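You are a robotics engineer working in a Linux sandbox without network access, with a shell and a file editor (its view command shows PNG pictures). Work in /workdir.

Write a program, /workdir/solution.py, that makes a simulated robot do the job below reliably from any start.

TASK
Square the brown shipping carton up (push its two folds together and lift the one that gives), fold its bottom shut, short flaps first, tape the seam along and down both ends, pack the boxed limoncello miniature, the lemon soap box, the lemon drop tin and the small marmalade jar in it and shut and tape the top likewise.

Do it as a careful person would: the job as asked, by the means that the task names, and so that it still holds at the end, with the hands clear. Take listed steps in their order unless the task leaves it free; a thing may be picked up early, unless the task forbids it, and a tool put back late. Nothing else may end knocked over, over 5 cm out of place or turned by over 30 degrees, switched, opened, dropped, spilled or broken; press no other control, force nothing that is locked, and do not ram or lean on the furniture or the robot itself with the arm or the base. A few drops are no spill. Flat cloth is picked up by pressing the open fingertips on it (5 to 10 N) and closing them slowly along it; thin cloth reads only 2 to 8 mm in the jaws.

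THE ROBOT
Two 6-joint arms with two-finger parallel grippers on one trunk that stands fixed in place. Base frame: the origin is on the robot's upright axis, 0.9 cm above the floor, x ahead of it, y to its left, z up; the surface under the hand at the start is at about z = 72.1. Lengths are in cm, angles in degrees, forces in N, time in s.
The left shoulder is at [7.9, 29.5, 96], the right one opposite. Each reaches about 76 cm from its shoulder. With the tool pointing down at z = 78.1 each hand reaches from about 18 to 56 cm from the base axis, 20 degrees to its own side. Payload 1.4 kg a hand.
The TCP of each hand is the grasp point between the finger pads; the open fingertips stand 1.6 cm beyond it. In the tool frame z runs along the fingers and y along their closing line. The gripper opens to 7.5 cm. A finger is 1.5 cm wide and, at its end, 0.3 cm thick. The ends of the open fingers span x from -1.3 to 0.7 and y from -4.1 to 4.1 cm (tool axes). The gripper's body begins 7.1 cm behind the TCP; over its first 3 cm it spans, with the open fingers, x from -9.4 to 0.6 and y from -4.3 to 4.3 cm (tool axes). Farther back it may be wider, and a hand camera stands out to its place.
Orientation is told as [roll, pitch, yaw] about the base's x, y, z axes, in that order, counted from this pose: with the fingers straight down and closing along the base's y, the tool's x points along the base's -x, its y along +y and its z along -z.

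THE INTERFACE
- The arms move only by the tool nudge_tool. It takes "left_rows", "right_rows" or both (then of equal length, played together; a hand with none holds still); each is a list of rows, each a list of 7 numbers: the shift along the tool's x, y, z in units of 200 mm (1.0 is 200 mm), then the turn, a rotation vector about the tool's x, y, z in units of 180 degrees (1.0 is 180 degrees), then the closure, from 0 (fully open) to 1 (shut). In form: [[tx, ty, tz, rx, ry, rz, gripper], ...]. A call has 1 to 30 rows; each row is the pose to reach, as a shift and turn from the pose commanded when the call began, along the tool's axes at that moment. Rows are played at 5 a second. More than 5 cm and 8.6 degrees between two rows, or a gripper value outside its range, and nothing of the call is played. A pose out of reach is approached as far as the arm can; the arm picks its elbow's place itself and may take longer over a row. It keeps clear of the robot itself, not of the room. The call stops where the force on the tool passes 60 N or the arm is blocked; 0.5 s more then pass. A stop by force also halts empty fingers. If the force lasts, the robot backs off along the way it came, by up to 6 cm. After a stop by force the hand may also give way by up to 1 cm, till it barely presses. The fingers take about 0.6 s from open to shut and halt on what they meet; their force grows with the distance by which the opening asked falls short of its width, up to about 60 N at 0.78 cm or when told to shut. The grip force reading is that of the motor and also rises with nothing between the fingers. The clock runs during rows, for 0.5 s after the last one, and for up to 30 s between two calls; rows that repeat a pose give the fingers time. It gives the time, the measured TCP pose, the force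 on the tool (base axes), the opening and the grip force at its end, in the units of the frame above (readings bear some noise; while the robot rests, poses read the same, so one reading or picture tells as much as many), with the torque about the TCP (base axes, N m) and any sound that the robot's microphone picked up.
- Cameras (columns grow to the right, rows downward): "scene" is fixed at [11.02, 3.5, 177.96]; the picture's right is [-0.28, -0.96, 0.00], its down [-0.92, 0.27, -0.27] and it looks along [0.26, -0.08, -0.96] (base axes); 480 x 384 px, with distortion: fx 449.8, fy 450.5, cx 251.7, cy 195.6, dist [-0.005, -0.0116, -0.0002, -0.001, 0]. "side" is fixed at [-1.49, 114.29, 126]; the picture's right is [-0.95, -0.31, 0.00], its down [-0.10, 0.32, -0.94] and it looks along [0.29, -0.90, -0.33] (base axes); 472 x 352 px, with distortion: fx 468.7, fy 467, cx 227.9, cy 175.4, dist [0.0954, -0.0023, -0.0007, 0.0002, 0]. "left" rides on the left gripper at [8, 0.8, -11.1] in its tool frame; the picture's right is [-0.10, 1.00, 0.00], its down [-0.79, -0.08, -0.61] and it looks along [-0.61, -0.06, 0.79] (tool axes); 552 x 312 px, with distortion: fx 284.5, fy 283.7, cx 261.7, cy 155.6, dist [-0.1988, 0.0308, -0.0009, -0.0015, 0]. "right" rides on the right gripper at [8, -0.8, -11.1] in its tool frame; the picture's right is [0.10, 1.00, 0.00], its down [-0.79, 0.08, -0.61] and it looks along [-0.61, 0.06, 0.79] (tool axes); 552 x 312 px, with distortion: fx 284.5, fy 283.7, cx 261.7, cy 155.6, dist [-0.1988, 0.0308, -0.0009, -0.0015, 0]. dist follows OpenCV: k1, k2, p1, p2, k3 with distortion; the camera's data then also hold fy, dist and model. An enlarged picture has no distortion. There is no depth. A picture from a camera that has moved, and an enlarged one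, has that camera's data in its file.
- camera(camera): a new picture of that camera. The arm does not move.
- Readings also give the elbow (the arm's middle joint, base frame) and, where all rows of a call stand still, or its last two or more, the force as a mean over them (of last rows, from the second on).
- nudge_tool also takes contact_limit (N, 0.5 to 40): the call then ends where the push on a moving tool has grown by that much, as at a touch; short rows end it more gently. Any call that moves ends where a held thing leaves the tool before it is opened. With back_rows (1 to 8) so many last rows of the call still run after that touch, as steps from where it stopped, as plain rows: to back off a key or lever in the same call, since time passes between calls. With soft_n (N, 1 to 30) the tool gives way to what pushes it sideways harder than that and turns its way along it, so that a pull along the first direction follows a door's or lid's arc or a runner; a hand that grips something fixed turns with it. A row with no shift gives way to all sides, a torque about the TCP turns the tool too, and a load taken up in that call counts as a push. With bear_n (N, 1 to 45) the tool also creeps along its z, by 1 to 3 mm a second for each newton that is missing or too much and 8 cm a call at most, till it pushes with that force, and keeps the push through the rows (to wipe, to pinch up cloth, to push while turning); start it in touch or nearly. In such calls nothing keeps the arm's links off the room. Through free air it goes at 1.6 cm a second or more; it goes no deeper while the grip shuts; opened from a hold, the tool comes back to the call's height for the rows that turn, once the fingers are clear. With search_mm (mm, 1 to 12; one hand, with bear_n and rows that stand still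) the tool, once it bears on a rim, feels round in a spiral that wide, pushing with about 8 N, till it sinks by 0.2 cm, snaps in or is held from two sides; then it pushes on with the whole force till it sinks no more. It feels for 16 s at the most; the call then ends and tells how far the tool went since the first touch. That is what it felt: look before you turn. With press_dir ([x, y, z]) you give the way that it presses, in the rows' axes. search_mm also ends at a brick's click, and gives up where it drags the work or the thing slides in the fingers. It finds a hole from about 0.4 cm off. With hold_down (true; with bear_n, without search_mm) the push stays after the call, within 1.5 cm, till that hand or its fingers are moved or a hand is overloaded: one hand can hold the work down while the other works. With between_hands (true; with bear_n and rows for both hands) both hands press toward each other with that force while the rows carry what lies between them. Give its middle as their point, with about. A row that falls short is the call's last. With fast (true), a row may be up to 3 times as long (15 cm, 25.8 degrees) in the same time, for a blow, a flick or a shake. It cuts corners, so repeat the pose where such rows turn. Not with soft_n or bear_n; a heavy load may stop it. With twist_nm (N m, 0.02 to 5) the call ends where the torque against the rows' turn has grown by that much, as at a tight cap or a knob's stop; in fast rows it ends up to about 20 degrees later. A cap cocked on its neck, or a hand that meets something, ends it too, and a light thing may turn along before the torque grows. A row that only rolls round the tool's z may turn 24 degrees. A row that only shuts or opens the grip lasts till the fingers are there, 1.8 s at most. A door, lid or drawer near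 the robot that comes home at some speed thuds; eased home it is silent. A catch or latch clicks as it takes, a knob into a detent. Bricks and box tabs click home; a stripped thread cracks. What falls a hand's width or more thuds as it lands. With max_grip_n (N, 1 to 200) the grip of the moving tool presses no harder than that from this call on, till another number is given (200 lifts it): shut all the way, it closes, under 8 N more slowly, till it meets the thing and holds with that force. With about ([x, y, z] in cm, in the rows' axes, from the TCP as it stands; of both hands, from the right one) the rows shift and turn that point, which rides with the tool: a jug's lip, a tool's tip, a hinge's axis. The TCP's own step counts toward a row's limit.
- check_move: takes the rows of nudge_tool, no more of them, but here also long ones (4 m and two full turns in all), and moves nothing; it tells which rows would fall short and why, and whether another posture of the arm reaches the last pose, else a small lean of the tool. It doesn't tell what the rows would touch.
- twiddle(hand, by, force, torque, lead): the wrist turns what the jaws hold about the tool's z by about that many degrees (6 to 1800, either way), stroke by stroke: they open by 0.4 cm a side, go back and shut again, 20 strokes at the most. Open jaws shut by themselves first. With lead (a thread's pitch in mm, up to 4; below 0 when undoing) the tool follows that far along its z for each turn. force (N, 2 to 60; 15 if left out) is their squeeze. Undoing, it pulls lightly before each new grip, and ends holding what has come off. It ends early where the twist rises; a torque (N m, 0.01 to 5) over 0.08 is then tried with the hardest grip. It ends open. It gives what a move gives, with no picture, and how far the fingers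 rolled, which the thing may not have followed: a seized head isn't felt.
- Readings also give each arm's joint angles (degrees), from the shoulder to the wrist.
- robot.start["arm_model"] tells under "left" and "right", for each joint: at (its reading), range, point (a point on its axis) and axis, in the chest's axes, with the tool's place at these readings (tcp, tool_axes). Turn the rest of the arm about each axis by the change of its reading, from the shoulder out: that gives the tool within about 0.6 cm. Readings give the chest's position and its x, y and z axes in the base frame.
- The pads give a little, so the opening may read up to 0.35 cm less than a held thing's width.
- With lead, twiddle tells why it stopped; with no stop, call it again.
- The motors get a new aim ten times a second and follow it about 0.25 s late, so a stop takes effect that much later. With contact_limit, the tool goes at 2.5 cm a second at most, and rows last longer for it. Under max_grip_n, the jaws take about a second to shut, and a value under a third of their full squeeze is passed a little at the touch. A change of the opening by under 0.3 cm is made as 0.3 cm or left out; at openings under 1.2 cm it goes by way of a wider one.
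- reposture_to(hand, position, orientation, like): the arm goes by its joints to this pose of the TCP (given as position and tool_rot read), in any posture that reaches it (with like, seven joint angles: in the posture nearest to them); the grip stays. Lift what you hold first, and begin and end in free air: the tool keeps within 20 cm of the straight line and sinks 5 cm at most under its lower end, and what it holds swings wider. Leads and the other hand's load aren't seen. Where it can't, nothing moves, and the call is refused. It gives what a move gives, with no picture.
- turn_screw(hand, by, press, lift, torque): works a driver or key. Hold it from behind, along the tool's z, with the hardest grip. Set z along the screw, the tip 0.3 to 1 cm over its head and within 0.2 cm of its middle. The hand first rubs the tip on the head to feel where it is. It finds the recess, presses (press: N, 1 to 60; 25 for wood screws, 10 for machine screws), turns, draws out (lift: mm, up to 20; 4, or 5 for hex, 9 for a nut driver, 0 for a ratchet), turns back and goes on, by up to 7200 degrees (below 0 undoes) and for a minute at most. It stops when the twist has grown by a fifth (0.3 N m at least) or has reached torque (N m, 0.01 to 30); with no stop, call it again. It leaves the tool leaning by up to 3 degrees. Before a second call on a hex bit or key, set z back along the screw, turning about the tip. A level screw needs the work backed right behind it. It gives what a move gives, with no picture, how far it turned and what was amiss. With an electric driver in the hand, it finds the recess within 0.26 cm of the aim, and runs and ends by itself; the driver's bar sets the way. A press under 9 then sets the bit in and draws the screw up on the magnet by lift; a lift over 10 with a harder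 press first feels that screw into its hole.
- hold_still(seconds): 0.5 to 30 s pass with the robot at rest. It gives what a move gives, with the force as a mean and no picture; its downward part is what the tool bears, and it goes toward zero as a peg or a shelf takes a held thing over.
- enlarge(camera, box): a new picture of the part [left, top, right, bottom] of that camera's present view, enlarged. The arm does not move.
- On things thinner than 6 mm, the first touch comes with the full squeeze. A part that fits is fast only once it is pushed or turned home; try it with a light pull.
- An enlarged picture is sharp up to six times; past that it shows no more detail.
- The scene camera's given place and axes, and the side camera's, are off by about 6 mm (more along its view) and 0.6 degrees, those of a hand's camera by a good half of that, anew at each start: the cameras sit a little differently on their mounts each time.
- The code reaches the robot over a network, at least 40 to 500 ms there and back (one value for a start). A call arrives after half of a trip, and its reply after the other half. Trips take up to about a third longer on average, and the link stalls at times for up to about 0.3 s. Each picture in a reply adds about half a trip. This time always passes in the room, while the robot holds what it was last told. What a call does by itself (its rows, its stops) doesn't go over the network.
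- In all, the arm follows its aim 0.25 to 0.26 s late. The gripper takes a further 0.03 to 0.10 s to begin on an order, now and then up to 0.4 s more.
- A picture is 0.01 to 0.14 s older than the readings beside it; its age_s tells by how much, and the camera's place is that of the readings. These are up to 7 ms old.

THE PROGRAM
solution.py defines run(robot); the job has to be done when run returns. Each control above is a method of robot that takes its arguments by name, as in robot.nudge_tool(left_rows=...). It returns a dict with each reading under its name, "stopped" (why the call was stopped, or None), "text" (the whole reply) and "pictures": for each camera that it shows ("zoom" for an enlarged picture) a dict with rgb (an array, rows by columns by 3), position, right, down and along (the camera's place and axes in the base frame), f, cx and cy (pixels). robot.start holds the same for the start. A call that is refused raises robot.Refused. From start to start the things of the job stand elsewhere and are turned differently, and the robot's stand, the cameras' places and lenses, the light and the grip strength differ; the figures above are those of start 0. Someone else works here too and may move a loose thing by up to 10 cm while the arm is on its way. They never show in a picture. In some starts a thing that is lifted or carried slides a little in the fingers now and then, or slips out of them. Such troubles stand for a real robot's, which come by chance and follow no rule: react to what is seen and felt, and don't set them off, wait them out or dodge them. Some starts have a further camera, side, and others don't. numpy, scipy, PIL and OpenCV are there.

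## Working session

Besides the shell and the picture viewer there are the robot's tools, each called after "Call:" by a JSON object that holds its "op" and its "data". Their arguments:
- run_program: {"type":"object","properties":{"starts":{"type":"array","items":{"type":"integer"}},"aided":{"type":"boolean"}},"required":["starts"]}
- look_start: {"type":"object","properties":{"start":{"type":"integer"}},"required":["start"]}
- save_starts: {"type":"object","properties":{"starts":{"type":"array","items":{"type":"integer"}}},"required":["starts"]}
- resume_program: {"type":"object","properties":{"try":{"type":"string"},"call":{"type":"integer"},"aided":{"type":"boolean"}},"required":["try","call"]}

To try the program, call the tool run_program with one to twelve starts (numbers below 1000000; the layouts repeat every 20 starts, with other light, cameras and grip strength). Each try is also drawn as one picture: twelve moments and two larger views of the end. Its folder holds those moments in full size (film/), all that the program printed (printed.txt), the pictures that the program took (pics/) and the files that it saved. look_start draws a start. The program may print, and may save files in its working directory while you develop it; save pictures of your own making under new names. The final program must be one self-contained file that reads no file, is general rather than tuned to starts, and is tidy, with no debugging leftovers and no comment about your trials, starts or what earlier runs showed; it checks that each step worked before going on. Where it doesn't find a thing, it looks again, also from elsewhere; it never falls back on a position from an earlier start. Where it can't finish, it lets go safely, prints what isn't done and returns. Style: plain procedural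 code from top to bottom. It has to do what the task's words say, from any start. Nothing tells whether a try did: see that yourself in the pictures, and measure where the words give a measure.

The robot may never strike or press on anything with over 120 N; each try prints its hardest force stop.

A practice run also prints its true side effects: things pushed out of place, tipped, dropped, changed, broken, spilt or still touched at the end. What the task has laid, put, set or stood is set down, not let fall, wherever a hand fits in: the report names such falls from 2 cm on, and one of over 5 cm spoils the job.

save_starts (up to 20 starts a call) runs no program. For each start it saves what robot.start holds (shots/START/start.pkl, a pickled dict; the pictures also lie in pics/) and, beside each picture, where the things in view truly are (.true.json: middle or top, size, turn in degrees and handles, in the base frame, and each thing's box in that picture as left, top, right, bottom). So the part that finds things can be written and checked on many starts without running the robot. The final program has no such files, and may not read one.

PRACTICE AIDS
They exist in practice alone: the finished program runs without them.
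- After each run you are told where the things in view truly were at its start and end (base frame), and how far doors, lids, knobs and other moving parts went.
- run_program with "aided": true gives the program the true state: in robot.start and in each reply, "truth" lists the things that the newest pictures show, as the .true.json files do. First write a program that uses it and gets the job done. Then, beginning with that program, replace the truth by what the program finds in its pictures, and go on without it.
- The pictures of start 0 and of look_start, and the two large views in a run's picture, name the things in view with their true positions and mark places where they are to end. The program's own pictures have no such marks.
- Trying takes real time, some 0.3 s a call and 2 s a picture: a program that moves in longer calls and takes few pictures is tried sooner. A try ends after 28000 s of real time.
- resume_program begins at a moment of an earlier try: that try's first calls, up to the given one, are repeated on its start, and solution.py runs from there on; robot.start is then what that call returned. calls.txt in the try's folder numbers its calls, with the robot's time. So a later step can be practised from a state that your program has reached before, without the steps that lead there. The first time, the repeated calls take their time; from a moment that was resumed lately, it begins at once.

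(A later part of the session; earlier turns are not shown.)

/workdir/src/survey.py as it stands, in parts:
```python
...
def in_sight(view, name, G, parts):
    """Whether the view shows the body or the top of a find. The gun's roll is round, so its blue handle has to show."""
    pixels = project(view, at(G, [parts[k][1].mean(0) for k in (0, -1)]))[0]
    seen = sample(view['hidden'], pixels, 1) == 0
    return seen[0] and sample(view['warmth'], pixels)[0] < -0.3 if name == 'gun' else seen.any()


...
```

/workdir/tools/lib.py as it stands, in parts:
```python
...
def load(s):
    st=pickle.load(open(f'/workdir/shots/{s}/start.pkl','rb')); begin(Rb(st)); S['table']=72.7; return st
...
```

```bash
cd /workdir && cat src/pack.py; for s in 155 143 149; do echo "== $s"; sed -n '/CHECKPOINT 4/,/CHECKPOINT 5/p' runs/116_start$s/log.txt | cut -c1-200 | head -42; done
```

```text
# ---------------------------------------------------------------- packing

BERTHS = {'limoncello': (-2.6, -4.0), 'soap box': (-5.5, 1.3), 'jar': (1.9, 1.3), 'tin': (-5.0, 1.0)}
STURDY = ('jar', 'tin')
PITCHES, TILTS = np.arange(-54, 37, 6), np.arange(-20, 21, 5)


def berth(name):
    """Where in the carton a thing is to lie; the end under the right flap stays free, so that this flap can be creased."""
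    K, (along, across) = S['carton'], BERTHS[name]
    level = S['sizes']['soap box'][2] if name == 'tin' else 0
    return pose(at(K, (along, BOARD + level - HEIGHT / 2, across)), rot(UP, heading(K[:3, 0])))


def over_carton(point, margin):
    return (np.abs(at(inv(S['carton']), point)[::2]) < vec(LENGTH, WIDTH) / 2 + margin).all()


def raised(hand, T, rises):
    """Tool poses so far straight above each of these."""
    above = pose(T[..., None, :3, 3] + np.outer(rises, UP), T[..., None, :3, :3])
    return np.where((np.array(rises) > 1)[:, None, None], eased(hand, above), above)


def fitting_opening(name):
    """The widest opening with which the fingers fit in between a box and its neighbours."""
    width = S['sizes'][name][1]
    room = room_for(S['poses'][name], grid_of((-2, 0, 2), (-width / 2, width / 2), 2), 99, name, 'board')
    return FULL_GAP if name in STURDY else min(width + max(room - 0.3, 1.1), FULL_GAP)


def holds(hand, name, places, pitches, tilts, rises, opening):
    """For each of these poses of a thing and each pitch of the fingers: the merit of the best hold on it, and its tool pose."""
    length, width, height = S['sizes'][name]
    grid = np.stack(np.meshgrid(pitches, tilts, range(0, 360, 15 if length == width else 180), indexing='ij'), -1).reshape(-1, 3)
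    R = FINGERS_DOWN @ Rotation.from_euler('yxz', grid, degrees=True).as_matrix()
    tip = np.maximum(min(height - 2.8, 1.3), 0.6 + np.abs(R[:, 2, 1]) * opening / 2)
    overlap = height - tip - np.abs(R[:, 2, 1]) * width / 2
    liking = 3 * np.minimum(overlap - 1.8, 0) - np.abs(grid[:, 0] - 15) / 200 + np.minimum(grid[:, 0] + 20, 0) / 12
    liking -= (grid[:, 1] / 10) ** 2 if opening > width + 1 else np.abs(grid[:, 1]) / 20
    T = np.array(places)[:, None] @ pose(np.outer(tip, UP) - R @ TIP + (R @ vec(0.5, 0, 1.1)) * vec(1, 1, 0), R)
    merit = merits(hand, raised(hand, T.reshape(-1, 4, 4), rises), enough=1.5, opening=opening, boxes=boxes_but(name), touching=True, partner=False)
    merit = (merit.reshape(T.shape[:2]) + liking).reshape(len(places), len(pitches), -1)
    return merit.max(2), np.take_along_axis(T.reshape(*merit.shape, 4, 4), merit.argmax(2)[..., None, None, None], 2)[:, :, 0]


def best_transfer(hand, name, places, bonus=0.0):
    """The best way for a hand to take a thing to one of these places: merit, the place, and the tool poses at both ends."""
    takes, starts = holds(hand, name, [S['poses'][name]], PITCHES, TILTS, (0, 3, 7), fitting_opening(name))
    many = len(places) > 1
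    able = np.argsort(-takes[0])[:4 if many else None]
    puts, ends = holds(hand, name, places, PITCHES[able], (-10, 0, 10) if many else TILTS, (0, 5, 10), S['sizes'][name][1] + 1)
    merit = np.minimum(takes[:, able], puts) + 0.2 * (takes[:, able] + puts) + np.reshape(bonus, (-1, 1))
    i, k = np.unravel_index(merit.argmax(), merit.shape)
    if S.get('verbose'): print('  ', name, hand, 'take %.1f put %.1f pitch %d' % (takes[0, able[k]], puts[i, k], PITCHES[able[k]]))  #dev
    return merit[i, k], places[i], starts[0, able[k]], ends[i, k]


def staging_places(name):
    """Free places for a thing, and how well the right hand could pack it from each."""
    length, width, _ = S['sizes'][name]
    spots = grid_of(range(24, 60, 3), range(-24, 12, 3), range(0, 1 if length == width else 180, 20))
    spots = spots[(np.linalg.norm(spots[:, :2] - FEET['right'][:2], axis=1) < 53) & (np.linalg.norm(spots[:, :2] - FEET['left'][:2], axis=1) < 64)]
    places, rim = bench_pose(spots), outline(-S['sizes'][name] / 2, S['sizes'][name] / 2)
    room = room_for(places, rim, -1, name, 'board')
    board, half = S['things']['board'][0]
    off_board = box_distance(np.array([at(G, rim) for G in places]), (board, half + 9 * UP))
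    places[:, :3, 3] = [underlay(G[:3, 3]) for G in places]
    free = (room > 1.5) & ((off_board.min(1) > 1.5) | (off_board.max(1) < -0.5))
    pitches = PITCHES[np.argsort(-holds('right', name, [berth(name)], PITCHES, TILTS, (0, 5, 10), width + 1)[0][0])[:3]]
    ease = holds('right', name, places[free], pitches, [0], (0, 7), FULL_GAP)[0].max(1) + 0.1 * np.minimum(room[free], 4)
    best = np.argsort(-ease)[:150]
    return places[free][best], 2 * np.minimum(ease[best] - 1.6, 0)


def set_down(hand, name, place, T):
    way = raised(hand, T, (19, 14, 10, 7, 4.5, 2, 0.6, -0.1) if over_carton(place[:3, 3], 0) else (6, 2, 0.6, -0.1))
    if name == 'jar' and over_carton(place[:3, 3], 0):
        way[:-2, :3, 3] += S['carton'][:3, 0]
    travel(hand, way[0])
    follow(**{hand: way})
    print('gap %.2f' % gap(hand), end=' '); dbg('at', hand, TIP, place)  #dev
    note_thing(name, place)
    release(hand, gap(hand) + 1.2, way[-3::-1])


def squeeze(hand, width):
    """Closes on a light box again and again, each time a hair further, since the force limit alone is passed at the touch."""
    gently = {'max_grip_n': 4.5}
    for opening in np.arange(1.11 * width + 3.2 * abs(measured(hand)[2, 1]), 0.9 * width, -0.055):
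        grip(1, gently, **{hand: opening + 0.55})
        grip(1, **{hand: opening})
        if grip_force(hand) > 1.6:
            break
    grip(3, gently, **{hand: 0})


def transfer(hand, name, place, start, end, wary):
    """Takes a thing up and sets it down elsewhere; tells whether it did."""
    (length, width, height), G = S['sizes'][name], S['poses'][name]
    travel(hand, eased(hand, shifted(start, 4 * UP) @ pose((0, 0, -4))), FULL_GAP)
    if not see_close(hand, name) and wary:
        return False
    start, G = S['poses'][name] @ inv(G) @ start, S['poses'][name]
    grip(1, **{hand: fitting_opening(name)})
    astride = follow(hindrance=1.3, **{hand: raised(hand, start, (6, 3.5, 0, 0))})
    if astride and name in STURDY:
        grip(wait=7, options={'max_grip_n': 12}, **{hand: 0})
    elif astride:
        squeeze(hand, width)
    print('   grip %.2f/%.0f' % (gap(hand), grip_force(hand)), end=' '); dbg('at', hand, TIP, S['poses'][name], ' ')  #dev
    if not (astride and 0.75 < gap(hand) / width < 1.2 + 0.3 * (name in STURDY)):
        release(hand, FULL_GAP, raised(hand, start, (3, 7)))
        return False
    del S['things'][name]
    S['taken'] = hand, name, G, start
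    S['held'][hand] = np.array([(*at(inv(start) @ G, (x * (length - width) / 2, 0, height / 2)), 0.6 * width) for x in (-1, 0, 1)])
    move(speed=8, **{hand: list(raised(hand, start, (3, 7)))})
    set_down(hand, name, place, end)
    return True


def shoves(name):
    """For each way to push a thing low on its side: the thing's poses, and the places of the fingertip."""
    G, size = S['poses'][name], S['sizes'][name]
    for turn in range(0, 360, 30 if size[0] == size[1] else 90):
        F, (depth, span) = G @ pose(R=rot(UP, turn)), size[:2] if turn % 180 == 0 else size[1::-1]
        for offset, distance in itertools.product([0.01] + [span / 2 - 1.4, 1.4 - span / 2] * int(span > 7), (2.5, 4, 6)):
            pivot = -size[:2] @ size[:2] / 14.5 / offset
            way = [turned(F, at(F, (0, pivot, 0)), UP, math.degrees(t * distance / (pivot - offset))) for t in (0, 0, 0, 0.5, 1, 1)]
            yield np.array(way) @ inv(F) @ G, [at(T, (-depth / 2 - off, offset, z)) for T, off, z in zip(way, (1.4, 1.4, 0.3, 0.3, 0.3, 1), (6, 1, 1, 1, 1, 6))]


def shove(name):
    """A fingertip pushes or turns a thing, if it can be taken better after that; tells whether it did."""
    size, (ways, points) = S['sizes'][name], map(np.array, zip(*shoves(name)))
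    places = np.array([ways[0, 0], *ways[:, -1]])
    ease = np.max([np.maximum(holds(hand, name, places, PITCHES, TILTS, (0, 7), FULL_GAP)[0].max(1),
                              -np.linalg.norm(places[:, :3, 3] - FEET[hand], axis=1) / 3) for hand in HANDS], 0)
    gain = ease[1:] - ease[0] + np.minimum(room_for(ways[:, -1], outline(-size / 2, size / 2), -1, name, 'board') - 0.5, 0)
    turns, plans = slanted(range(0, 360, 15), range(8, 66, 8), range(0, 360, 30)), []
    for i, hand in itertools.product(np.argsort(-gain)[:10], HANDS):
        paths = placed(points[i], turns)
        k, merit = choose(hand, paths, gain[i], 1, opening=0.1, touching=True, partner=False, boxes=boxes_but(name) + [(ways[i] @ pose(size * UP / 2), size / 2)])
        plans.append((merit, hand, paths[k], ways[i, -1]))
    merit, hand, path, goal = max(plans, key=lambda plan: plan[0])
    print('   shove', name, hand, '%.1f' % merit, fm(goal[:2, 3] - ways[0, 0, :2, 3]), '%.0f' % apart(goal, ways[0, 0])[1])  #dev
    if merit < 1.6:
        return False
    travel(hand, path[0], 0.1)
    follow(4, **{hand: path[1:]})
    note_thing(name, goal)
    return True


def find_fallen(name):
    """Finds a thing that has slipped out of a hand; tells whether it lies in the carton."""
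    hand = S['taken'][0]
    below = at(measured(hand), TIP)
    release(hand, S['sizes'][name][1] + 1.2, raised(hand, measured(hand), (3, 6)))
    if over_carton(below, -2):
        return True
    note_thing(name, pose(underlay(below)))
    try:
        see_thing(name, 28)
    except Failed:
        if not over_carton(below, 5):
            raise
        return True
    return False


def pack_thing(name):
    """The right hand packs a thing; if it can't take it well where it lies, the thing is first laid elsewhere."""
    for attempt in range(8):
        see_carton()
        for neighbour in (good for good in GOODS if good in S['poses'] and good != name):
            glance_at(neighbour)
        see_thing(name)
        hand, (merit, *plan) = 'right', best_transfer('right', name, [berth(name)])
        direct = merit > -0.1 - 0.3 * attempt
        if not direct:
            places, ease = staging_places(name)
            hand, (merit, *plan) = max(((h, best_transfer(h, name, places, ease)) for h in HANDS), key=lambda way: way[1][0])
        try:
            if merit < -0.8 - 0.3 * attempt and shove(name):
                continue
            if transfer(hand, name, *plan, attempt < 3) and direct:
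                look('right'); true_good(name, True)  #dev
                return
        except Slipped:
            if find_fallen(name):
                return
    raise Failed('the %s cannot be packed' % name)


def pack_goods():
    stand_carton('top')
    flaps = [(wall, 'top') for wall in SHORT]
    for _ in range(2):
        if max(S['folds'].get(flap, 0) for flap in flaps) > -12:
            push_flaps(SHORT, 'top', -55)
            see_carton(flaps=flaps)
    shift_carton('top', free_place(vec(43, -28, -80), (4, 4, 8)))
    for name in BERTHS:
        if name in S['poses']:
            pack_thing(name)
            S['poses'].pop(name)
            S['things'].pop(name, None)
== 155
CHECKPOINT 4 call 429 clock 908.1
[445] lay_carton: (49 -15 -40) a87  sh0.63 | a24  OFF 7.8 0
[461] carry r 0.9 2-8 to (49 -15 -25): (48 -15 -25) a87  sh0.66 | a87 
[499] pair (5 -0 5 -0 5 0) 13/13: (48 -15 -25) a87 (-28 -27) sh0.70 | a88 lt=-28 rt=-27
[518] carry r 2.2 0-9 to (43 -28 -80): (43 -28 -80) a87  sh0.63 | a87 
[519] pack_thing: (43 -28 -80) a87  sh0.63 | a87 
   limoncello right take -403.6 put -0.2 pitch 6
   limoncello left take 1.6 put 1.9 pitch -18
   limoncello right take -403.3 put 1.8 pitch 30
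   close limoncello 0.74 (0.9 0.2) 0
   grip 3.91/4 at l (0.19 -0.01 0.62)(0 1 -0) gap 3.91 at l (0.21 -0.12 0.87)(-5 3 1)
[551] pack_thing: (43 -28 -80) a87  sh0.63 | a87 
   limoncello right take 1.9 put -0.1 pitch -12
   close limoncello 0.71 (0.2 0.2) 0
   grip 3.91/4 at r (0.09 0.19 0.55)(1 1 -0) gap 3.91 at r (0.10 0.25 1.08)(-4 -1 0)
   true limoncello (46.9 -25.3 72.2) in carton (-2.4 -4.5 -4.1) tilt 0 age 0
[595] pack_thing: (43 -28 -80) a87  sh0.62 | a87 
   soap box right take -403.8 put 0.6 pitch 24
   soap box left take 1.4 put 1.6 pitch -24
   soap box right take -403.8 put 1.8 pitch 30
   close soap box 0.81 (0.2 0.2) 0
   grip 5.15/8 at l (0.23 0.11 0.07)(1 0 -0) gap 5.15 at l (0.00 -0.00 0.57)(-2 2 0)
[635] pack_thing: (43 -28 -80) a87  sh0.62 | a87 
   soap box right take 2.0 put 0.6 pitch 18
   close soap box 0.74 (0.0 0.3) 0
   grip 5.15/4 at r (-0.88 -0.21 0.84)(-1 -1 2)    [665] stopped in row 6 (right hand): the held thing left the tool; the commanded pose is now the measured one
[672] pack_thing: (43 -28 -80) a87  sh0.61 | a87 
   soap box right take 2.0 put 0.6 pitch 18
   close soap box 0.71 (-4.9 -3.5) 3
[679] pack_thing: (43 -28 -80) a87  sh0.61 | a87 
   soap box right take 2.0 put 0.6 pitch 18
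   close soap box 0.65 (-0.1 0.2) 0
   grip 5.17/4 at r (-0.89 -0.42 0.95)(0 2 -1) gap 5.18 at r (-0.91 -0.03 1.29)(-0 -1 5)
   true soap box (41.1 -23.1 72.2) in carton (-5.6 -4.5 1.3) tilt 0 age 0
[725] pack_thing: (43 -28 -80) a87  sh0.64 | a88 
   jar right take -2.6 put -3.9 pitch -36
   jar left take 1.9 put 2.0 pitch 18
   jar right take -0.3 put -0.1 pitch -42
   close jar 0.54 (-0.1 0.2) 7
   grip 4.81/14 at l (-0.22 -0.85 0.79)(-0 -0 -0) gap 4.81 at l (0.51 0.64 1.21)(-2 3 -1)
[747] pack_thing: (43 -28 -80) a87  sh0.61 | a88 
   jar right take 1.9 put 0.8 pitch -12
== 143
CHECKPOINT 4 call 475 clock 1055.5
[491] lay_carton: (47 -16 -50) a87  sh0.73 | a88 
[507] carry r 1.4 2-8 to (45 -16 -50): (44 -15 -50) a87  sh0.63 | a87 
[529] pair (3 0 6 -0 6 1) 13/13: (44 -15 -50) a87 (-28 -26) sh0.70 | a88 lt=-28 rt=-26
[548] carry r 2.3 0-9 to (43 -28 -80): (43 -28 -81) a88  sh0.70 | a88 
[549] pack_thing: (43 -28 -81) a88  sh0.69 | a88 
   limoncello right take -0.1 put -4.3 pitch -36
   limoncello left take 1.9 put 2.0 pitch -6
   limoncello right take -0.1 put 0.5 pitch -36
   close limoncello 0.81 (-0.2 0.3) 0
   grip 3.54/4 at l (0.58 -0.18 0.56)(1 1 -1) gap 3.54 at l (0.40 0.12 0.90)(-2 4 1)
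[599] pack_thing: (43 -28 -81) a88  sh0.69 | a88 
   limoncello right take 1.9 put -0.1 pitch -12
   close limoncello 0.79 (-0.2 0.4) 0
   [637] heard: crack
   grip 3.16/7 at r (-0.28 0.09 0.78)(0 -0 -0) gap 3.16 at r (0.26 0.23 1.19)(-0 -0 1)
   true limoncello (46.7 -25.1 72.9) in carton (-2.3 -4.9 -4.4) tilt 3 age 0
[654] pack_thing: (43 -28 -81) a88  sh0.67 | a88 
   soap box right take -3.7 put -6.7 pitch -42
   soap box left take 2.0 put 2.0 pitch 0
   soap box right take -1.2 put -0.8 pitch -48
   close soap box 0.84 (-0.3 0.3) 0
   grip 4.72/3 at l (0.77 -0.19 0.19)(-2 0 -0) gap 4.72 at l (0.44 0.01 0.95)(-1 2 3)
[707] pack_thing: (43 -28 -81) a88  sh0.67 | a88 
   soap box right take 1.9 put 0.6 pitch 18
   close soap box 0.82 (-0.1 0.4) 0
   grip 4.72/5 at r (0.95 -0.05 0.78)(0 0 2) gap 4.72 at r (-0.88 0.06 0.98)(-2 -2 3)
   true soap box (40.6 -23.1 73.2) in carton (-5.3 -4.6 1.3) tilt 0 age 0
[765] pack_thing: (43 -28 -81) a88  sh0.69 | a88 
   jar right take 0.8 put 0.7 pitch -12
   close jar 0.82 (0.1 0.4) 3
   grip 5.67/14 at r (-0.06 -0.29 1.20)(-1 -1 1) gap 5.43 at r (-0.34 -0.04 1.59)(-4 -1 3)
   true jar (41.4 -29.9 72.8) in carton (1.6 -5.0 1.5) tilt 5 age 0
[793] pack_thing: (43 -28 -81) a88  sh0.66 | a88 
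   tin right take -0.4 put -4.9 pitch -42
   tin left take 1.6 put 1.8 pitch 30
   tin right take -0.4 put -0.2 pitch -42
   close tin 0.83 (-0.1 0.2) 5
   grip 5.48/12 at l (-1.08 -0.19 0.65)(-1 1 1) gap 5.48 at l (0.67 0.66 0.93)(-2 2 1)
[814] pack_thing: (43 -28 -81) a88  sh0.66 | a88 
   tin right take 2.1 put 1.2 pitch 6
   close tin 0.84 (0.0 0.4) 0
== 149
CHECKPOINT 4 call 536 clock 1354.3
[552] lay_carton: (46 -15 -47) a87  sh0.63 | a46  OFF 5.3 0
[570] carry r 1.4 2-8 to (44 -15 -62): (43 -15 -62) a89  sh0.47 WIDE24 | a87 
[593] pair (4 0 7 1 7 1) 13/13: (44 -16 -62) a89 (-28 -25) sh0.56 | a88 lt=-29 rt=-25
[614] carry r 2.3 0-9 to (43 -27 -80): (43 -27 -79) a88  sh0.55 WIDE6 | a88 
[615] pack_thing: (43 -27 -79) a88  sh0.58 | a88 
   limoncello right take -1.8 put -2.7 pitch -18
   limoncello left take 1.9 put 2.0 pitch 6
   limoncello right take 1.0 put 1.6 pitch -24
   close limoncello 0.75 (-0.6 0.2) 0
   [647] stopped in row 3 (left hand): the held thing left the tool; the commanded pose is now the measured one
   [648] heard: crack
   grip 3.15/4 at l (0.67 -0.12 0.74)(0 -0 2) gap 3.15 at l (-0.57 0.14 0.96)(-3 2 -0)
[660] pack_thing: (43 -27 -79) a88  sh0.56 | a88 
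   limoncello right take 1.9 put -0.1 pitch -12
   close limoncello 0.62 (0.3 0.6) 0
   grip 3.15/8 at r (0.49 0.14 0.77)(0 -1 1) gap 3.15 at r (0.28 0.49 1.19)(3 0 -1)
   true limoncello (46.7 -23.9 72.0) in carton (-2.0 -4.9 -4.3) tilt 3 age 0
[719] pack_thing: (43 -27 -79) a88  sh0.58 | a88 
   soap box right take 1.4 put -1.7 pitch -24
   soap box left take 2.1 put 2.0 pitch 6
   soap box right take 1.4 put 1.5 pitch -24
   close soap box 0.82 (-0.6 0.2) 0
   grip 4.89/5 at l (0.71 -0.08 0.48)(0 1 -0) gap 4.89 at l (-0.58 0.10 0.59)(-2 2 1)
[764] pack_thing: (43 -27 -79) a88  sh0.55 | a88 
   soap box right take 1.8 put 0.5 pitch 12
   close soap box 0.80 (0.0 0.4) 0
   grip 4.91/6 at r (0.51 0.26 0.90)(2 2 2) gap 4.87 at r (-0.76 -0.05 1.04)(-2 -0 2)
   true soap box (40.1 -21.5 72.3) in carton (-5.7 -4.6 1.7) tilt 0 age 0
[821] pack_thing: (43 -27 -78) a88  sh0.56 WIDE5 | a88 
   jar right take 0.8 put 0.3 pitch 18
   close jar 0.80 (0.2 0.4) 1
   grip 5.75/14 at r (-0.84 -0.58 1.42)(3 2 2) gap 5.54 at r (0.95 0.31 1.47)(-0 -1 1)
   true jar (42.0 -28.7 71.9) in carton (1.8 -5.0 1.0) tilt 5 age 0
[851] pack_thing: (42 -27 -78) a88  sh0.54 WIDE6 | a88 
   tin right take -3.8 put -4.7 pitch -42
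   tin left take 2.0 put 2.0 pitch 12
   tin right take -0.9 put -0.8 pitch -48
   close tin 0.85 (-0.6 0.3) 0
   grip 5.40/14 at l (0.74 0.15 0.45)(2 0 1) gap 5.40 at l (-0.60 -0.56 0.77)(-2 1 1)
[872] pack_thing: (42 -27 -78) a88  sh0.55 | a88 
   tin right take 2.0 put 1.2 pitch 6
```

```bash
cd /workdir && sed -i "s/sample(view\['warmth'\], pixels)\[0\] < -0.3 if/sample(view['warmth'], pixels)[0] < np.median(view['warmth']) - 0.2 if/" src/survey.py && cat > tools/gl.py <<'E'
"""gl.py RUN FROM TO hand: gap/force per call"""
import sys,pickle
a,b,h=int(sys.argv[2]),int(sys.argv[3]),sys.argv[4]
print(' '.join('%d:%.2f/%.1f%s'%(n,r[h+'_finger_gap'],r[h+'_finger_force'],'!'+str(r['heard']) if r.get('heard') else '') for n,r,_ in pickle.load(open('/workdir/runs/'+sys.argv[1]+'/log.pkl','rb')) if a<=n<=b))
E
python3 tools/gl.py 116_start143 556 590 left; echo; python3 tools/gl.py 116_start143 606 642 right; echo; python3 tools/gl.py 116_start149 622 652 left; echo;  python3 tools/gl.py 116_start149 666 706 right; cat tools/sq.py | head -30; sed -n '640,650p' runs/116_start149/calls.txt
```

```text
556:7.51/0.0 557:7.51/0.1 558:7.51/0.1 559:7.51/0.0 560:7.51/0.1 561:4.81/0.0 562:4.10/0.0 563:4.70/0.0 564:4.10/0.1 565:4.70/0.0 566:4.02/0.0 567:4.62/0.2 568:3.92/0.3 569:4.51/0.0 570:3.92/0.1 571:4.51/0.0 572:3.94/0.1 573:4.43/0.0 574:3.83/0.2 575:4.43/0.0 576:3.83/0.2 577:4.32/0.1 578:3.62/0.1 579:4.24/0.1 580:3.65/0.1 581:4.24/0.1 582:3.65/0.6 583:4.13/0.1 584:3.56/1.3 585:4.08/0.0 586:3.54/3.8 587:3.54/3.6 588:3.54/3.9 589:3.54/3.9 590:3.54/3.4

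606:7.48/0.0 607:7.48/0.2 608:7.48/0.1 609:7.48/0.0 610:7.48/0.0 611:4.67/0.1 612:4.08/0.1 613:4.78/0.0 614:4.19/0.1 615:4.67/0.1 616:4.08/0.1 617:4.59/0.1 618:3.97/0.1 619:4.59/0.1 620:3.97/0.2 621:4.48/0.0 622:3.89/0.0 623:4.48/0.1 624:3.89/0.1 625:4.40/0.1 626:3.70/0.3 627:4.40/0.0 628:3.78/0.1 629:4.29/0.2 630:3.59/0.6 631:4.21/0.2 632:3.81/0.0 633:4.21/0.1 634:3.59/0.2 635:4.10/0.2 636:3.54/2.1 637:3.16/7.4!crack 638:3.16/7.1 639:3.16/7.6 640:3.16/6.7 641:3.16/7.0 642:3.16/6.5

622:7.48/0.2 623:7.48/0.3 624:7.48/0.0 625:7.48/0.2 626:7.48/0.1 627:4.68/0.2 628:4.28/0.0 629:4.79/0.0 630:4.18/0.2 631:4.68/0.1 632:4.09/0.0 633:4.60/0.1 634:4.01/0.0 635:4.51/0.1 636:3.95/0.0 637:4.54/0.1 638:3.84/0.2 639:4.45/0.1 640:3.84/0.0 641:4.45/0.1 642:3.86/0.0 643:4.37/0.1 644:3.78/0.3 645:4.26/0.1 646:3.70/1.8 647:3.53/13.0 648:3.15/4.4!crack 649:3.15/4.6 650:3.15/4.1 651:3.15/4.6 652:3.15/3.9

667:7.50/0.0 668:7.50/0.1 669:7.50/0.0 670:7.50/0.1 671:7.50/0.1 672:4.81/0.1 673:4.20/0.0 674:4.70/0.1 675:3.99/0.0 676:4.70/0.0 677:3.99/0.1 678:4.60/0.1 679:3.91/0.0 680:4.49/0.1 681:4.09/0.1 682:4.49/0.0 683:3.91/0.2 684:4.41/0.1 685:3.80/0.1 686:4.41/0.0 687:3.80/0.1 688:4.30/0.1 689:3.74/0.1 690:4.22/0.0 691:3.63/0.1 692:4.24/0.1 693:3.65/0.1 694:4.16/0.1 695:3.57/0.1 696:4.16/0.0 697:3.57/0.1 698:4.07/0.0 699:3.46/0.2 700:3.97/0.0 701:3.57/0.1 702:3.15/8.2 703:3.15/8.3 704:3.15/7.6 705:3.15/8.4 706:3.15/8.2
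import pickle,sys,glob,collections
rows=[]
for f in sorted(glob.glob('/workdir/runs/*/log.pkl')):
    if int(f.split('/')[-2][:3])<int(sys.argv[1]): continue
    try: L=pickle.load(open(f,'rb'))
    except Exception: continue
    for h in('left','right'):
        g=[(r[h+'_finger_gap'],r[h+'_finger_force'],'C' if 'crack' in str(r.get('heard')) else '',n) for n,r,_ in L]
        i=0
        while i<len(g)-4:
            if g[i][0]>7.3 and 4.2<g[i+1][0]<7.2 and 0.3<g[i+1][0]-g[i+2][0]<0.7 and 0.3<g[i+3][0]-g[i+2][0]<0.7:
                j=i+2; seq=[]
                while j<len(g)-2 and g[j+1][0]-g[j][0]>0.2: seq.append(g[j]); j+=2
                seq+= [g[j],g[j+1]]
                print(f.split('/')[-2].replace('start',''),h[0],' '.join('%.2f/%.0f%s'%s[:3] for s in seq[-5:]),end=' | ' if len(rows)%2==0 else '\n'); rows.append(1); i=j
            i+=1
640 1558.1 s nudge_tool
641 1559.4 s nudge_tool
642 1560.6 s nudge_tool
643 1561.9 s nudge_tool
644 1563.0 s nudge_tool
645 1564.3 s nudge_tool
646 1565.4 s nudge_tool
647 1566.7 s nudge_tool
648 1569.1 s nudge_tool
649 1571.2 s nudge_tool
650 1574.7 s nudge_tool
```

```bash
cd /workdir && python3 tools/sq.py 100 | tr '|' '\n' | sed 's/^ //' | awk '{split($6,a,"/"); if (a[1]<4.35) print}' | paste - - | cut -c1-170
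```

```text
107_103 l 3.72/0 3.72/1 3.65/2 3.65/5 3.65/5 	107_103 r 3.61/1 3.61/0 3.57/5 3.57/12 3.57/7 
107_107 l 3.92/1 3.92/1 3.86/2 3.84/5 3.84/5 	107_107 r 3.89/1 3.92/0 3.86/4 3.84/6 3.84/5 
107_109 l 3.79/0 3.79/0 3.74/2 3.72/4 3.72/4 	107_109 r 3.82/0 3.82/0 3.74/2 3.72/4 3.72/4 
107_110 l 3.79/0 3.72/1 3.70/3 3.68/4 3.68/4 	107_110 r 3.79/0 3.71/0 3.72/1 3.61/11 3.61/12 
107_112 r 3.82/1 3.82/0 3.77/3 3.77/5 3.77/4 	107_113 r 4.12/0 4.06/1 3.98/2 3.98/4 3.98/4
107_114 l 4.10/0 4.00/0 3.95/2 3.85/11 3.85/11	107_114 r 4.00/0 4.00/0 3.95/3 3.92/4 3.92/4
107_115 l 3.98/1 3.97/0 3.91/2 3.88/4 3.88/4	107_115 r 3.92/1 3.92/0 3.89/3 3.50/36 3.38/7C
107_116 l 3.92/0 3.92/0 3.88/3 3.84/4 3.84/4	107_116 r 3.88/0 3.88/0 3.84/3 3.84/4 3.84/5 
110_120 l 3.93/0 3.93/0 3.86/0 3.84/4 3.84/4 	110_121 r 4.28/0 4.08/0 4.18/0 4.02/2 3.98/6 
110_124 l 4.07/0 4.00/0 4.00/0 3.89/6 3.89/6	110_124 r 4.07/0 4.00/0 3.92/1 3.89/4 3.89/4
110_126 l 4.10/0 4.01/1 4.00/2 3.96/4 3.96/4	110_126 r 4.12/0 4.01/0 3.98/2 3.94/3 3.94/4
110_128 l 4.10/0 4.00/1 4.12/0 3.96/3 3.96/3	110_130 l 3.81/0 3.89/0 3.73/1 3.70/3 3.70/4 
110_131 r 3.67/0 3.67/0 3.77/0 3.52/3 3.52/3 	110_135 r 4.10/0 4.10/0 4.10/0 3.94/3 3.93/5
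110_138 r 3.69/0 3.56/0 3.78/0 3.53/4 3.53/2 	116_148 l 4.02/0 4.02/0 4.12/0 3.98/3 3.98/4 
116_148 r 4.19/0 4.19/0 4.09/1 4.06/3 4.05/2	116_149 l 3.84/0 3.86/0 3.78/0 3.70/2 3.53/13
116_149 r 3.57/0 3.57/0 3.46/0 3.57/0 3.15/8	116_152 r 3.89/0 3.83/1 3.83/0 3.80/8 3.80/8
116_154 r 4.24/0 4.02/0 4.13/0 3.97/3 3.94/6 	116_155 r 4.01/0 3.92/1 3.94/0 3.91/4 3.91/4
116_156 l 4.01/0 4.10/0 3.91/0 3.86/2 3.84/3 	116_156 r 3.93/0 4.03/0 3.88/0 3.84/2 3.84/3
116_157 r 4.36/1 4.55/0 4.36/1 4.22/2 4.02/6 	116_159 l 3.64/0 3.64/0 3.64/2 3.60/4 3.60/4 
116_159 r 3.67/0 3.78/0 3.64/1 3.60/4 3.60/4 	
```

```bash
cd /workdir && ls exp/ | tr '\n' ' '; grep -l "max_grip_n" exp/*.py; grep -l crack runs/*/printed.txt runs/*/log.txt | tr '\n' ' '
```

```text
all.py body.py c1.py e1.py e10.py e11.py e12.py e13.py e14.py e15.py e16.py e17.py e18.py e19.py e2.py e3.py e4.py e5.py e6.py e7.py e8.py e9.py early.py f1.py f2.py f3.py f4.py g1.py g2.py g3.py gunroll.py gunslip.py h1.py h2.py h3.py h4.py o1.py p1.py p2.py p3.py q1.py q2.py q3.py s1.py s2.py s3.py stuck.py t1.py t2.py t3.py t4.py exp/g3.py
runs/018_start15/printed.txt runs/021_start15/printed.txt runs/084_start14/printed.txt runs/085_start14/printed.txt runs/086_start14/printed.txt runs/088_start14/printed.txt runs/089_start14/printed.txt runs/090_start14/printed.txt runs/080_start2/log.txt runs/083_start14/log.txt runs/096_start2/log.txt runs/107_start110/log.txt runs/107_start115/log.txt runs/116_start143/log.txt runs/116_start149/log.txt 
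```

```bash
cd /workdir && cat exp/g3.py | cut -c1-220; for r in 084 085 086 087 088 089 090 091; do echo "== $r"; sed -n '/^def run/,$p' runs/${r}_start14/solution.py | tail -22 | grep -v '^ *#' | cut -c1-200 | grep -E 'grip|for ' ; cat runs/${r}_start14/printed.txt | cut -c1-330 | tail -12; done 2>/dev/null | head -150
```

```text
#use base plan see spot find survey square handle tape close pack main dev
SEE_LEGS = False
def run(robot):
    robot = dev_begin(robot); S['verbose'] = 0; park(*HANDS); look(); true_things(); S['verbose'] = 0
    import io, contextlib
    for name, modes, pitch in (('lemon soap box', (200, 4) * 4, 27), ('boxed limoncello miniature', (4,) * 12, -12)):
        t = TRUTH[name]; size = np.array(t['size']); G = pose(np.array(t['centre']) - size[2] / 2 * UP, rot(UP, t['yaw'] + 90 * (size[1] > size[0])))
        S['sizes'][name] = vec(size[:2].max(), size[:2].min(), size[2]); S['poses'][name] = G; width = size[:2].min()
        ways = [(h, *holds(h, name, [G], PITCHES, TILTS, (0, 3, 7), FULL_GAP)) for h in HANDS]
        hand, m, T = max(((h, np.minimum(m[0], 0) - np.abs(PITCHES - pitch) / 20 + 0.5 * (h == 'right'), T) for h, m, T in ways), key=lambda x: x[1].max())
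        start = T[0, m.argmax()]; print('\n', name, hand, width, PITCHES[m.argmax()])
        if m.max() < -5: continue
        travel(hand, eased(hand, shifted(start, 7 * UP)), FULL_GAP)
        follow(**{hand: raised(hand, start, (6, 3.5, 0, 0))}); A = S['aim'][hand]
        for i, mode in enumerate(modes):
            with contextlib.redirect_stdout(io.StringIO()):
                move(gaps={hand: width + 1.5}, options={'max_grip_n': mode}, **{hand: A}); n = 0; o = []
                for opening in np.arange(width + 0.25 + 0.011 * i, 0.85 * width, -0.055):
                    grip(1, **{hand: opening + 0.55}); c = S['robot'].n
                    grip(1, **{hand: opening})
                    if grip_force(hand) > 1.6: o.append('%.2f/%.0f%s%s' % (gap(hand), grip_force(hand), 'S' * (S['robot'].n - c > 1), S['reading'].get('heard') or ''))
                    if len(o) == (4 if 'soap' in name else 1): break
                grip(options={'max_grip_n': 4.5}, **{hand: 0})
            print(mode if 'soap' in name else '', *o, '>%.2f/%.0f' % (gap(hand), grip_force(hand)), end=' |')
        release(hand, FULL_GAP, raised(hand, start, (3, 7))); park(hand)
== 084
    for k in range(45):
        t0 = g(4.6 + 0.02*k, max_grip_n=200 if k == 0 else 7.5)['clock']
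        r = g(0, 7, max_grip_n=7.5); print(show(r, t0), end=' ')
    for f in (9, 11, 13, 15, 18, 21, 25, 30, 36, 45, 60):
        t0 = r['clock']; r = g(0, 7, max_grip_n=f); print(f, show(r, t0), end='; ')
pre-closed:
3.86/10/2.6s 3.89/7/2.5s 3.86/9/2.6s 3.89/7/2.6s 3.89/6/2.4s 3.89/6/2.4s 3.86/10/2.7s 3.78/6/2.6s 3.77/9/2.6s 3.75/11/2.8s 3.77/7/2.6s 3.75/10/2.9s 3.77/7/2.8s 3.78/6/2.9s 3.79/5/2.6s 3.79/5/2.9s 3.78/6/2.8s 3.70/7/3.0s 3.67/10/3.0s 3.67/11/2.8s 3.67/12/3.0s 3.70/7/3.3s 3.67/11/3.0s 3.70/7/3.1s 3.70/6/3.0s 3.70/6/3.0s 3.70/6/3.1
== 085
    for first, n in ((1.5, 14), (3, 30), (5, 20)):
      for k in range(n):
        t0 = g(4.7 + 0.03*k, max_grip_n=200)['clock']
        r = g(0, 4, max_grip_n=first); print(show(r) + ('/%.0fs' % (r['clock'] - t0) if k % 5 == 0 else ''), end='>')
        r = g(0, 4, max_grip_n=7); print(show(r), end=' ')

first 1.5
3.91/6/2s>3.91/6 3.91/6>3.91/5 3.93/2>3.84/7 3.75/6>3.75/6 3.68/6>3.68/6 3.72/2/2s>3.61/7 3.58/6 crack>3.58/5 3.56/6>3.56/6 3.56/5>3.56/6 3.56/6>3.56/6 3.58/2/2s>3.56/6 3.56/5>3.56/6 3.58/2>3.54/6 3.56/5>3.56/6 
first 3
3.58/2/2s>3.54/6 3.58/2>3.56/5 3.54/7>3.54/7 3.51/6>3.51/6 3.50/6>3.50/5 3.50/5/2s>3.50/6 3.50/6>3.50/5 3.50/6>3.50/6 3.50/6>3.50/6 3.54/2>3.50/6 3.54/3/2s>3.50/6 3.54/2>3.49/7 3.53/2>3.49/7 3.49/6>3.49/6 3.47/6>3.47/6 3.49/5/3s>3.49/4 3.49/6>3.49/6 3.49/6>3.49/6 3.46/7>3.46/7 3.50/2>3.44/8 3.49/2/3s>3.44/8 3.44/6>3.44/7 3.44/7>
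first 5
3.44/7/2s>3.44/7 3.44/6>3.44/7 3.42/9>3.42/10 3.44/6>3.44/7 3.44/7>3.44/6 3.44/6/2s>3.44/6 3.44/6>3.44/6 3.42/7>3.42/7 3.42/8>3.42/7 3.42/7>3.42/7 3.40/10/2s>3.40/10 3.42/7>3.42/7 3.42/7>3.42/7 3.42/6>3.42/6 3.42/6>3.42/6 3.42/6/3s>3.42/7 3.40/7>3.40/7 3.40/7>3.40/7 3.40/7>3.40/7 3.40/7>3.40/6 
== 086
        return robot.nudge_tool(left_rows=[[0,0,0,0,0,0,1-gap/7.5] for gap in gaps], **o)
    for rep in range(4):
        g(5,5,5, max_grip_n=200)
        for k in range(12):
    for k in range(36):
        g(4.6, 4.6, 4.6, max_grip_n=7.5); g(3.95, 3.95, 3.95, 3.95, max_grip_n=7.5)
        print(show(g(3.62, 3.62, 3.62, 3.62, max_grip_n=7.5)), end=' ')
    for w in (3.66, 3.6, 3.54, 3.48, 3.42, 3.36, 3.3, 3.2, 3.1):
        r = g(4.4, 4.4, w, w, w, w, max_grip_n=200); print('%.2f:%s' % (w, show(r)), end=' ')
fine steps
4.10:4.10/0 4.04:4.00/0 3.98:4.00/0 3.92:3.93/2 3.86:3.91/4 3.80:3.91/5 3.74:3.86/10 
4.11:4.07/0 4.05:4.07/0 3.99:3.98/0 3.93:3.98/0 3.87:3.92/3 3.81:3.91/5 3.75:3.81/3 3.69:3.79/5 3.63:3.77/9 
4.13:4.16/0 4.07:4.06/0 4.01:4.06/0 3.95:3.96/0 3.89:3.86/0 3.83:3.86/0 3.77:3.81/3 3.71:3.79/5 3.65:3.71/4 3.59:3.64/0 crack 3.53:3.54/0 3.47:3.44/0 
4.14:4.14/0 4.08:4.05/0 4.02:4.05/0 3.96:3.93/0 3.90:3.93/0 3.84:3.84/0 3.78:3.74/0 3.72:3.74/0 3.66:3.64/0 3.60:3.64/0 3.54:3.54/0 3.48:3.44/0 
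hybrid
3.74/0 3.74/0 3.64/0 3.65/0 3.65/0 3.67/0 3.58/0 3.70/0 3.70/0 3.70/0 3.70/0 3.70/0 3.70/0 3.60/0 3.72/0 3.72/0 3.72/0 3.63/0 3.72/0 3.72/0 3.63/0 3.72/0 3.63/0 3.63/0 3.72/0 3.72/0 3.72/0 3.72/0 3.51/0 3.74/0 3.74/0 3.74/0 3.65/0 3.65/0 3.65/0 3.56/0 
plain
3.66:3.65/0 3.60:3.56/0 3.54:3.56/0 3.48:3.46/0 3.42:3.46/0 3.36:3.36/0 3.30:3.28/2 3.20:3.25/4 3.10:3.22/10 
== 087
        return robot.nudge_tool(left_rows=[[0,0,0,0,0,0,1-gap/7.5] for gap in gaps], **o)
    for k in range(50):
        g(5.2, 5.2, 5.2, max_grip_n=5)
            r = g(w, w, w, w, max_grip_n=5)
    for k in range(25):
        g(*[4.7 + 0.03 * k] * 3, max_grip_n=5); print(show(g(0, 0, 0, 0, max_grip_n=5)), end=' ')
3.95:3.91/5 2.66:3.72/4 3.48:3.70/7 3.59:3.70/5 3.70:3.70/6 3.46:3.70/5 2.88:3.16/2 2.99:3.39/0 3.10:3.14/8 2.87:3.35/0 2.98:3.35/0 3.09:2.69/33 2.86:3.28/0 2.97:3.28/0 2.73:2.97/0 2.84:3.07/0 2.96:3.28/0 2.72:3.00/0 2.83:3.29/0 2.95:3.39/0 2.71:2.90/0 2.82:3.00/0 2.94:3.30/0 2.70:2.90/0 2.81:3.09/0 2.92:3.29/0 2.69:2.91/0 2.80:
shut
2.72/7 2.73/5 2.72/6 2.72/7 2.72/8 2.72/7 2.72/7 2.72/7 2.72/7 2.72/7 2.72/7 2.72/6 2.72/6 2.72/7 2.72/7 2.72/7 2.72/6 2.72/6 2.72/6 2.72/6 2.72/6 2.72/6 2.72/6 2.72/8 2.72/7 
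== 088
        return robot.nudge_tool(left_rows=[[0,0,0,0,0,0,1-gap/7.5] for gap in gaps], **o)
    for k in range(50):
        print('%.2f:%s' % (o, show(g(0, 0, 0, 0, 0, 0, 0, max_grip_n=4))), end=' ')
7.50:3.70/7 7.50:3.70/6 7.50:3.70/5 7.41:3.65/5 7.46:3.65/6 7.45:3.65/5 7.35:3.61/5 7.31:3.58/5 crack 7.38:3.56/5 7.35:3.56/5 7.25:3.53/6 7.34:3.53/6 7.22:3.51/6 7.21:3.49/6 7.20:3.49/7 7.18:3.47/6 7.17:3.46/7 7.15:3.44/7 7.15:3.44/7 7.15:3.44/7 7.15:3.44/7 7.04:3.43/6 7.03:3.42/7 7.01:3.42/7 7.01:3.42/8 7.01:3.42/7 7.01:3.40/7 
== 089
        return robot.nudge_tool(left_rows=[[0,0,0,0,0,0,1-gap/7.5] for gap in gaps], **o)
    for k in range(60):
        g(6, 6, 6); g(*[w + run_up] * 4, max_grip_n=200)
        r = g(0, 0, 0, 0, 0, 0, 0, max_grip_n=5)
0.36:3.86/9 0.50:3.92/3 0.63:3.88/8 0.77:3.89/7 0.91:3.70/7 0.43:3.71/6 0.56:3.65/5 0.70:3.61/6 0.84:3.56/6 crack 0.97:3.51/6 0.49:3.51/6 0.63:3.50/6 0.76:3.49/6 0.90:3.46/6 0.42:3.47/5 0.56:3.44/7 0.69:3.44/7 0.83:3.43/7 0.97:3.43/7 0.48:3.43/5 0.62:3.42/7 0.76:3.42/6 0.89:3.42/8 0.41:3.42/6 0.55:3.42/7 0.69:3.42/7 0.82:3.40/7 
== 090
        return robot.nudge_tool(left_rows=[[0,0,0,0,0,0,1-gap/7.5] for gap in gaps], **o)
    for limit, start in ((7.5, 5.0), (7.5, 5.1), (2, 5.2), (2, 5.05)):
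        g(start, start, start, max_grip_n=limit); out = []
        for k in range(6):
    for k in range(8):
        g(4.7 + .04 * k, 4.7 + .04 * k, max_grip_n=1)
        print(show(g(0, 0, 0, max_grip_n=1)), end=' ')
left_elbow: [26.89, 22.9, 113.11]
right_position: [28.63, -40.8, 118.38]
right_tool_rot: [-4.0, -49.5, -20.2]
right_force: [-0.2, 1.0, -0.8]
right_torque: [-0.02, 0.01, -0.05]
right_finger_gap: 6.47
right_finger_force: 0.0
right_joint angles: [-24.6, -24.2, 0.0, 85.0, 69.6, 90.6, -2.9]
right_elbow: [-1.99, -26.31, 120.08]
left joints allow a turn about the tool's z of: [200.0, -30.0]
chest position: [-0.01, -0.0, 96.0]
chest axes: [[1.0, 0.0, 0.0], [0.0, 1.0, 0.0], [0.0, 0.0, 1.0]]
== 091
        return robot.nudge_tool(left_rows=[[0,0,0,0,0,0,1-gap/7.5] for gap in gaps], **o)
    for k in range(40):
        g(5, max_grip_n=200)
        for _ in range(14):
        if k >= 26: print('>', show(g(0, 0, 0, 0, max_grip_n=3 if k < 33 else 6)), end='  ')
3.85:3.91/4.3 3.87:3.91/4.2 3.90:3.86/11.4 3.87:3.92/3.5 3.89:3.91/3.5 3.87:3.91/4.4 3.89:3.91/4.4 3.86:3.92/3.5 3.88:3.91/4.4 3.86:3.92/3.9 3.88:3.91/3.8 3.90:3.86/11.8 3.83:3.91/4.7 3.90:3.86/11.7 3.87:3.92/3.2 3.90:3.91/4.2 3.87:3.91/4.2 3.44:3.50/0.1 3.36:3.40/0.1 3.39:3.40/0.0 3.41:3.50/0.0 3.43:3.50/0.1 3.36:3.40/0.1 3.38:
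```

```bash
cd /workdir && for d in runs/108* runs/109*; do grep -q "modes, pitch" $d/solution.py && echo $d && cat $d/printed.txt | cut -c1-700; done; grep -B2 -A1 crack runs/107_start110/log.txt | cut -c1-200; sed -n '/^def run/,$p' runs/091_start14/solution.py | tail -14 | cut -c1-160
```

```text
runs/109_start112

 lemon soap box right 5.0 24
200 5.08/4 5.06/20 5.06/10 5.06/10 >5.08/6 |4 5.08/5 5.08/6 5.08/5 5.06/9 >5.08/6 |200 5.01/50S 5.08/6 5.06/11 5.06/10 >5.08/6 |4 5.08/4 5.08/5 5.06/21 5.06/20 >5.08/6 |200 5.08/4 5.06/20 5.06/10 5.06/16 >5.08/6 |4 5.08/4 5.08/5 5.08/6 5.06/10 >5.08/6 |200 5.08/5 5.08/5 5.06/10 5.06/11 >5.08/6 |4 5.08/3 5.08/5 5.08/5 5.06/10 >5.06/6 |
 boxed limoncello miniature right 3.8 -12
 3.82/5 >3.82/5 | 3.84/4 >3.84/4 | 3.84/4 >3.84/3 | 3.84/3 >3.84/3 | 3.84/4 >3.84/4 | 3.86/2 >3.82/5 | 3.84/2 >3.77/6 | 3.82/3 >3.80/4 | 3.82/2 >3.77/5 | 3.80/4 >3.80/4 | 3.80/5 >3.80/5 | 3.80/3 >3.80/3 |
runs/109_start116

 lemon soap box right 5.1 24
200 5.16/3 5.16/4 5.12/10 5.12/10 >5.16/6 |4 5.16/4 5.16/4 5.12/10 5.12/20 >5.12/5 |200 5.16/4 5.16/5 5.12/10 5.12/10 >5.12/6 |4 5.16/4 5.12/9 5.12/10 5.12/20 >5.12/6 |200 5.16/4 5.12/11 5.12/10 5.12/16 >5.12/6 |4 5.12/4 5.12/9 5.12/8 5.12/10 >5.12/5 |200 5.12/4 5.12/4 5.12/10 5.12/10 >5.12/6 |4 5.16/3 5.12/9 5.12/6 5.12/10 >5.12/6 |
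 boxed limoncello miniature right 3.9 -18
 4.08/13S >4.08/7 | 4.16/4 >4.16/4 | 4.16/4 >4.16/3 | 4.16/4 >4.12/4 | 4.16/5 >4.16/6 | 4.16/4 >4.16/3 | 4.20/2 >4.12/6 | 4.12/4 >4.12/5 | 4.16/2 >4.12/7 | 4.16/3 >4.16/3 | 4.16/3 >4.16/3 | 4.16/2 >4.16/3 |
   close limoncello 0.77 (-0.1 0.2) 0
   [639] stopped in row 1 (right hand): the held thing left the tool; the commanded pose is now the measured one
   [642] heard: crack | stopped in row 1 (right hand): the held thing left the tool; the commanded pose is now the measured one
   grip 3.21/3 at r (0.33 -0.14 0.79)(0 -0 1) gap 3.16 at r (0.22 0.24 1.46)(-2 -1 2)
def run(robot):
    def g(*gaps, **o):
        return robot.nudge_tool(left_rows=[[0,0,0,0,0,0,1-gap/7.5] for gap in gaps], **o)
    def show(r): return '%.2f/%.1f%s' % (r['left_finger_gap'], r['left_finger_force'], ' '+r['heard'] if r.get('heard') else '')
    for k in range(40):
        g(5, 5, 5)
        g(5, max_grip_n=200)
        w = 4.05 + (k * 0.023) % 0.1
        for _ in range(14):
            r = g(w + 0.34, w + 0.34, w, w, w)
            if r['left_finger_force'] > 3: break
            w -= 0.05
        print('%.2f:%s' % (w, show(r)), end=' ')
        if k >= 26: print('>', show(g(0, 0, 0, 0, max_grip_n=3 if k < 33 else 6)), end='  ')
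```

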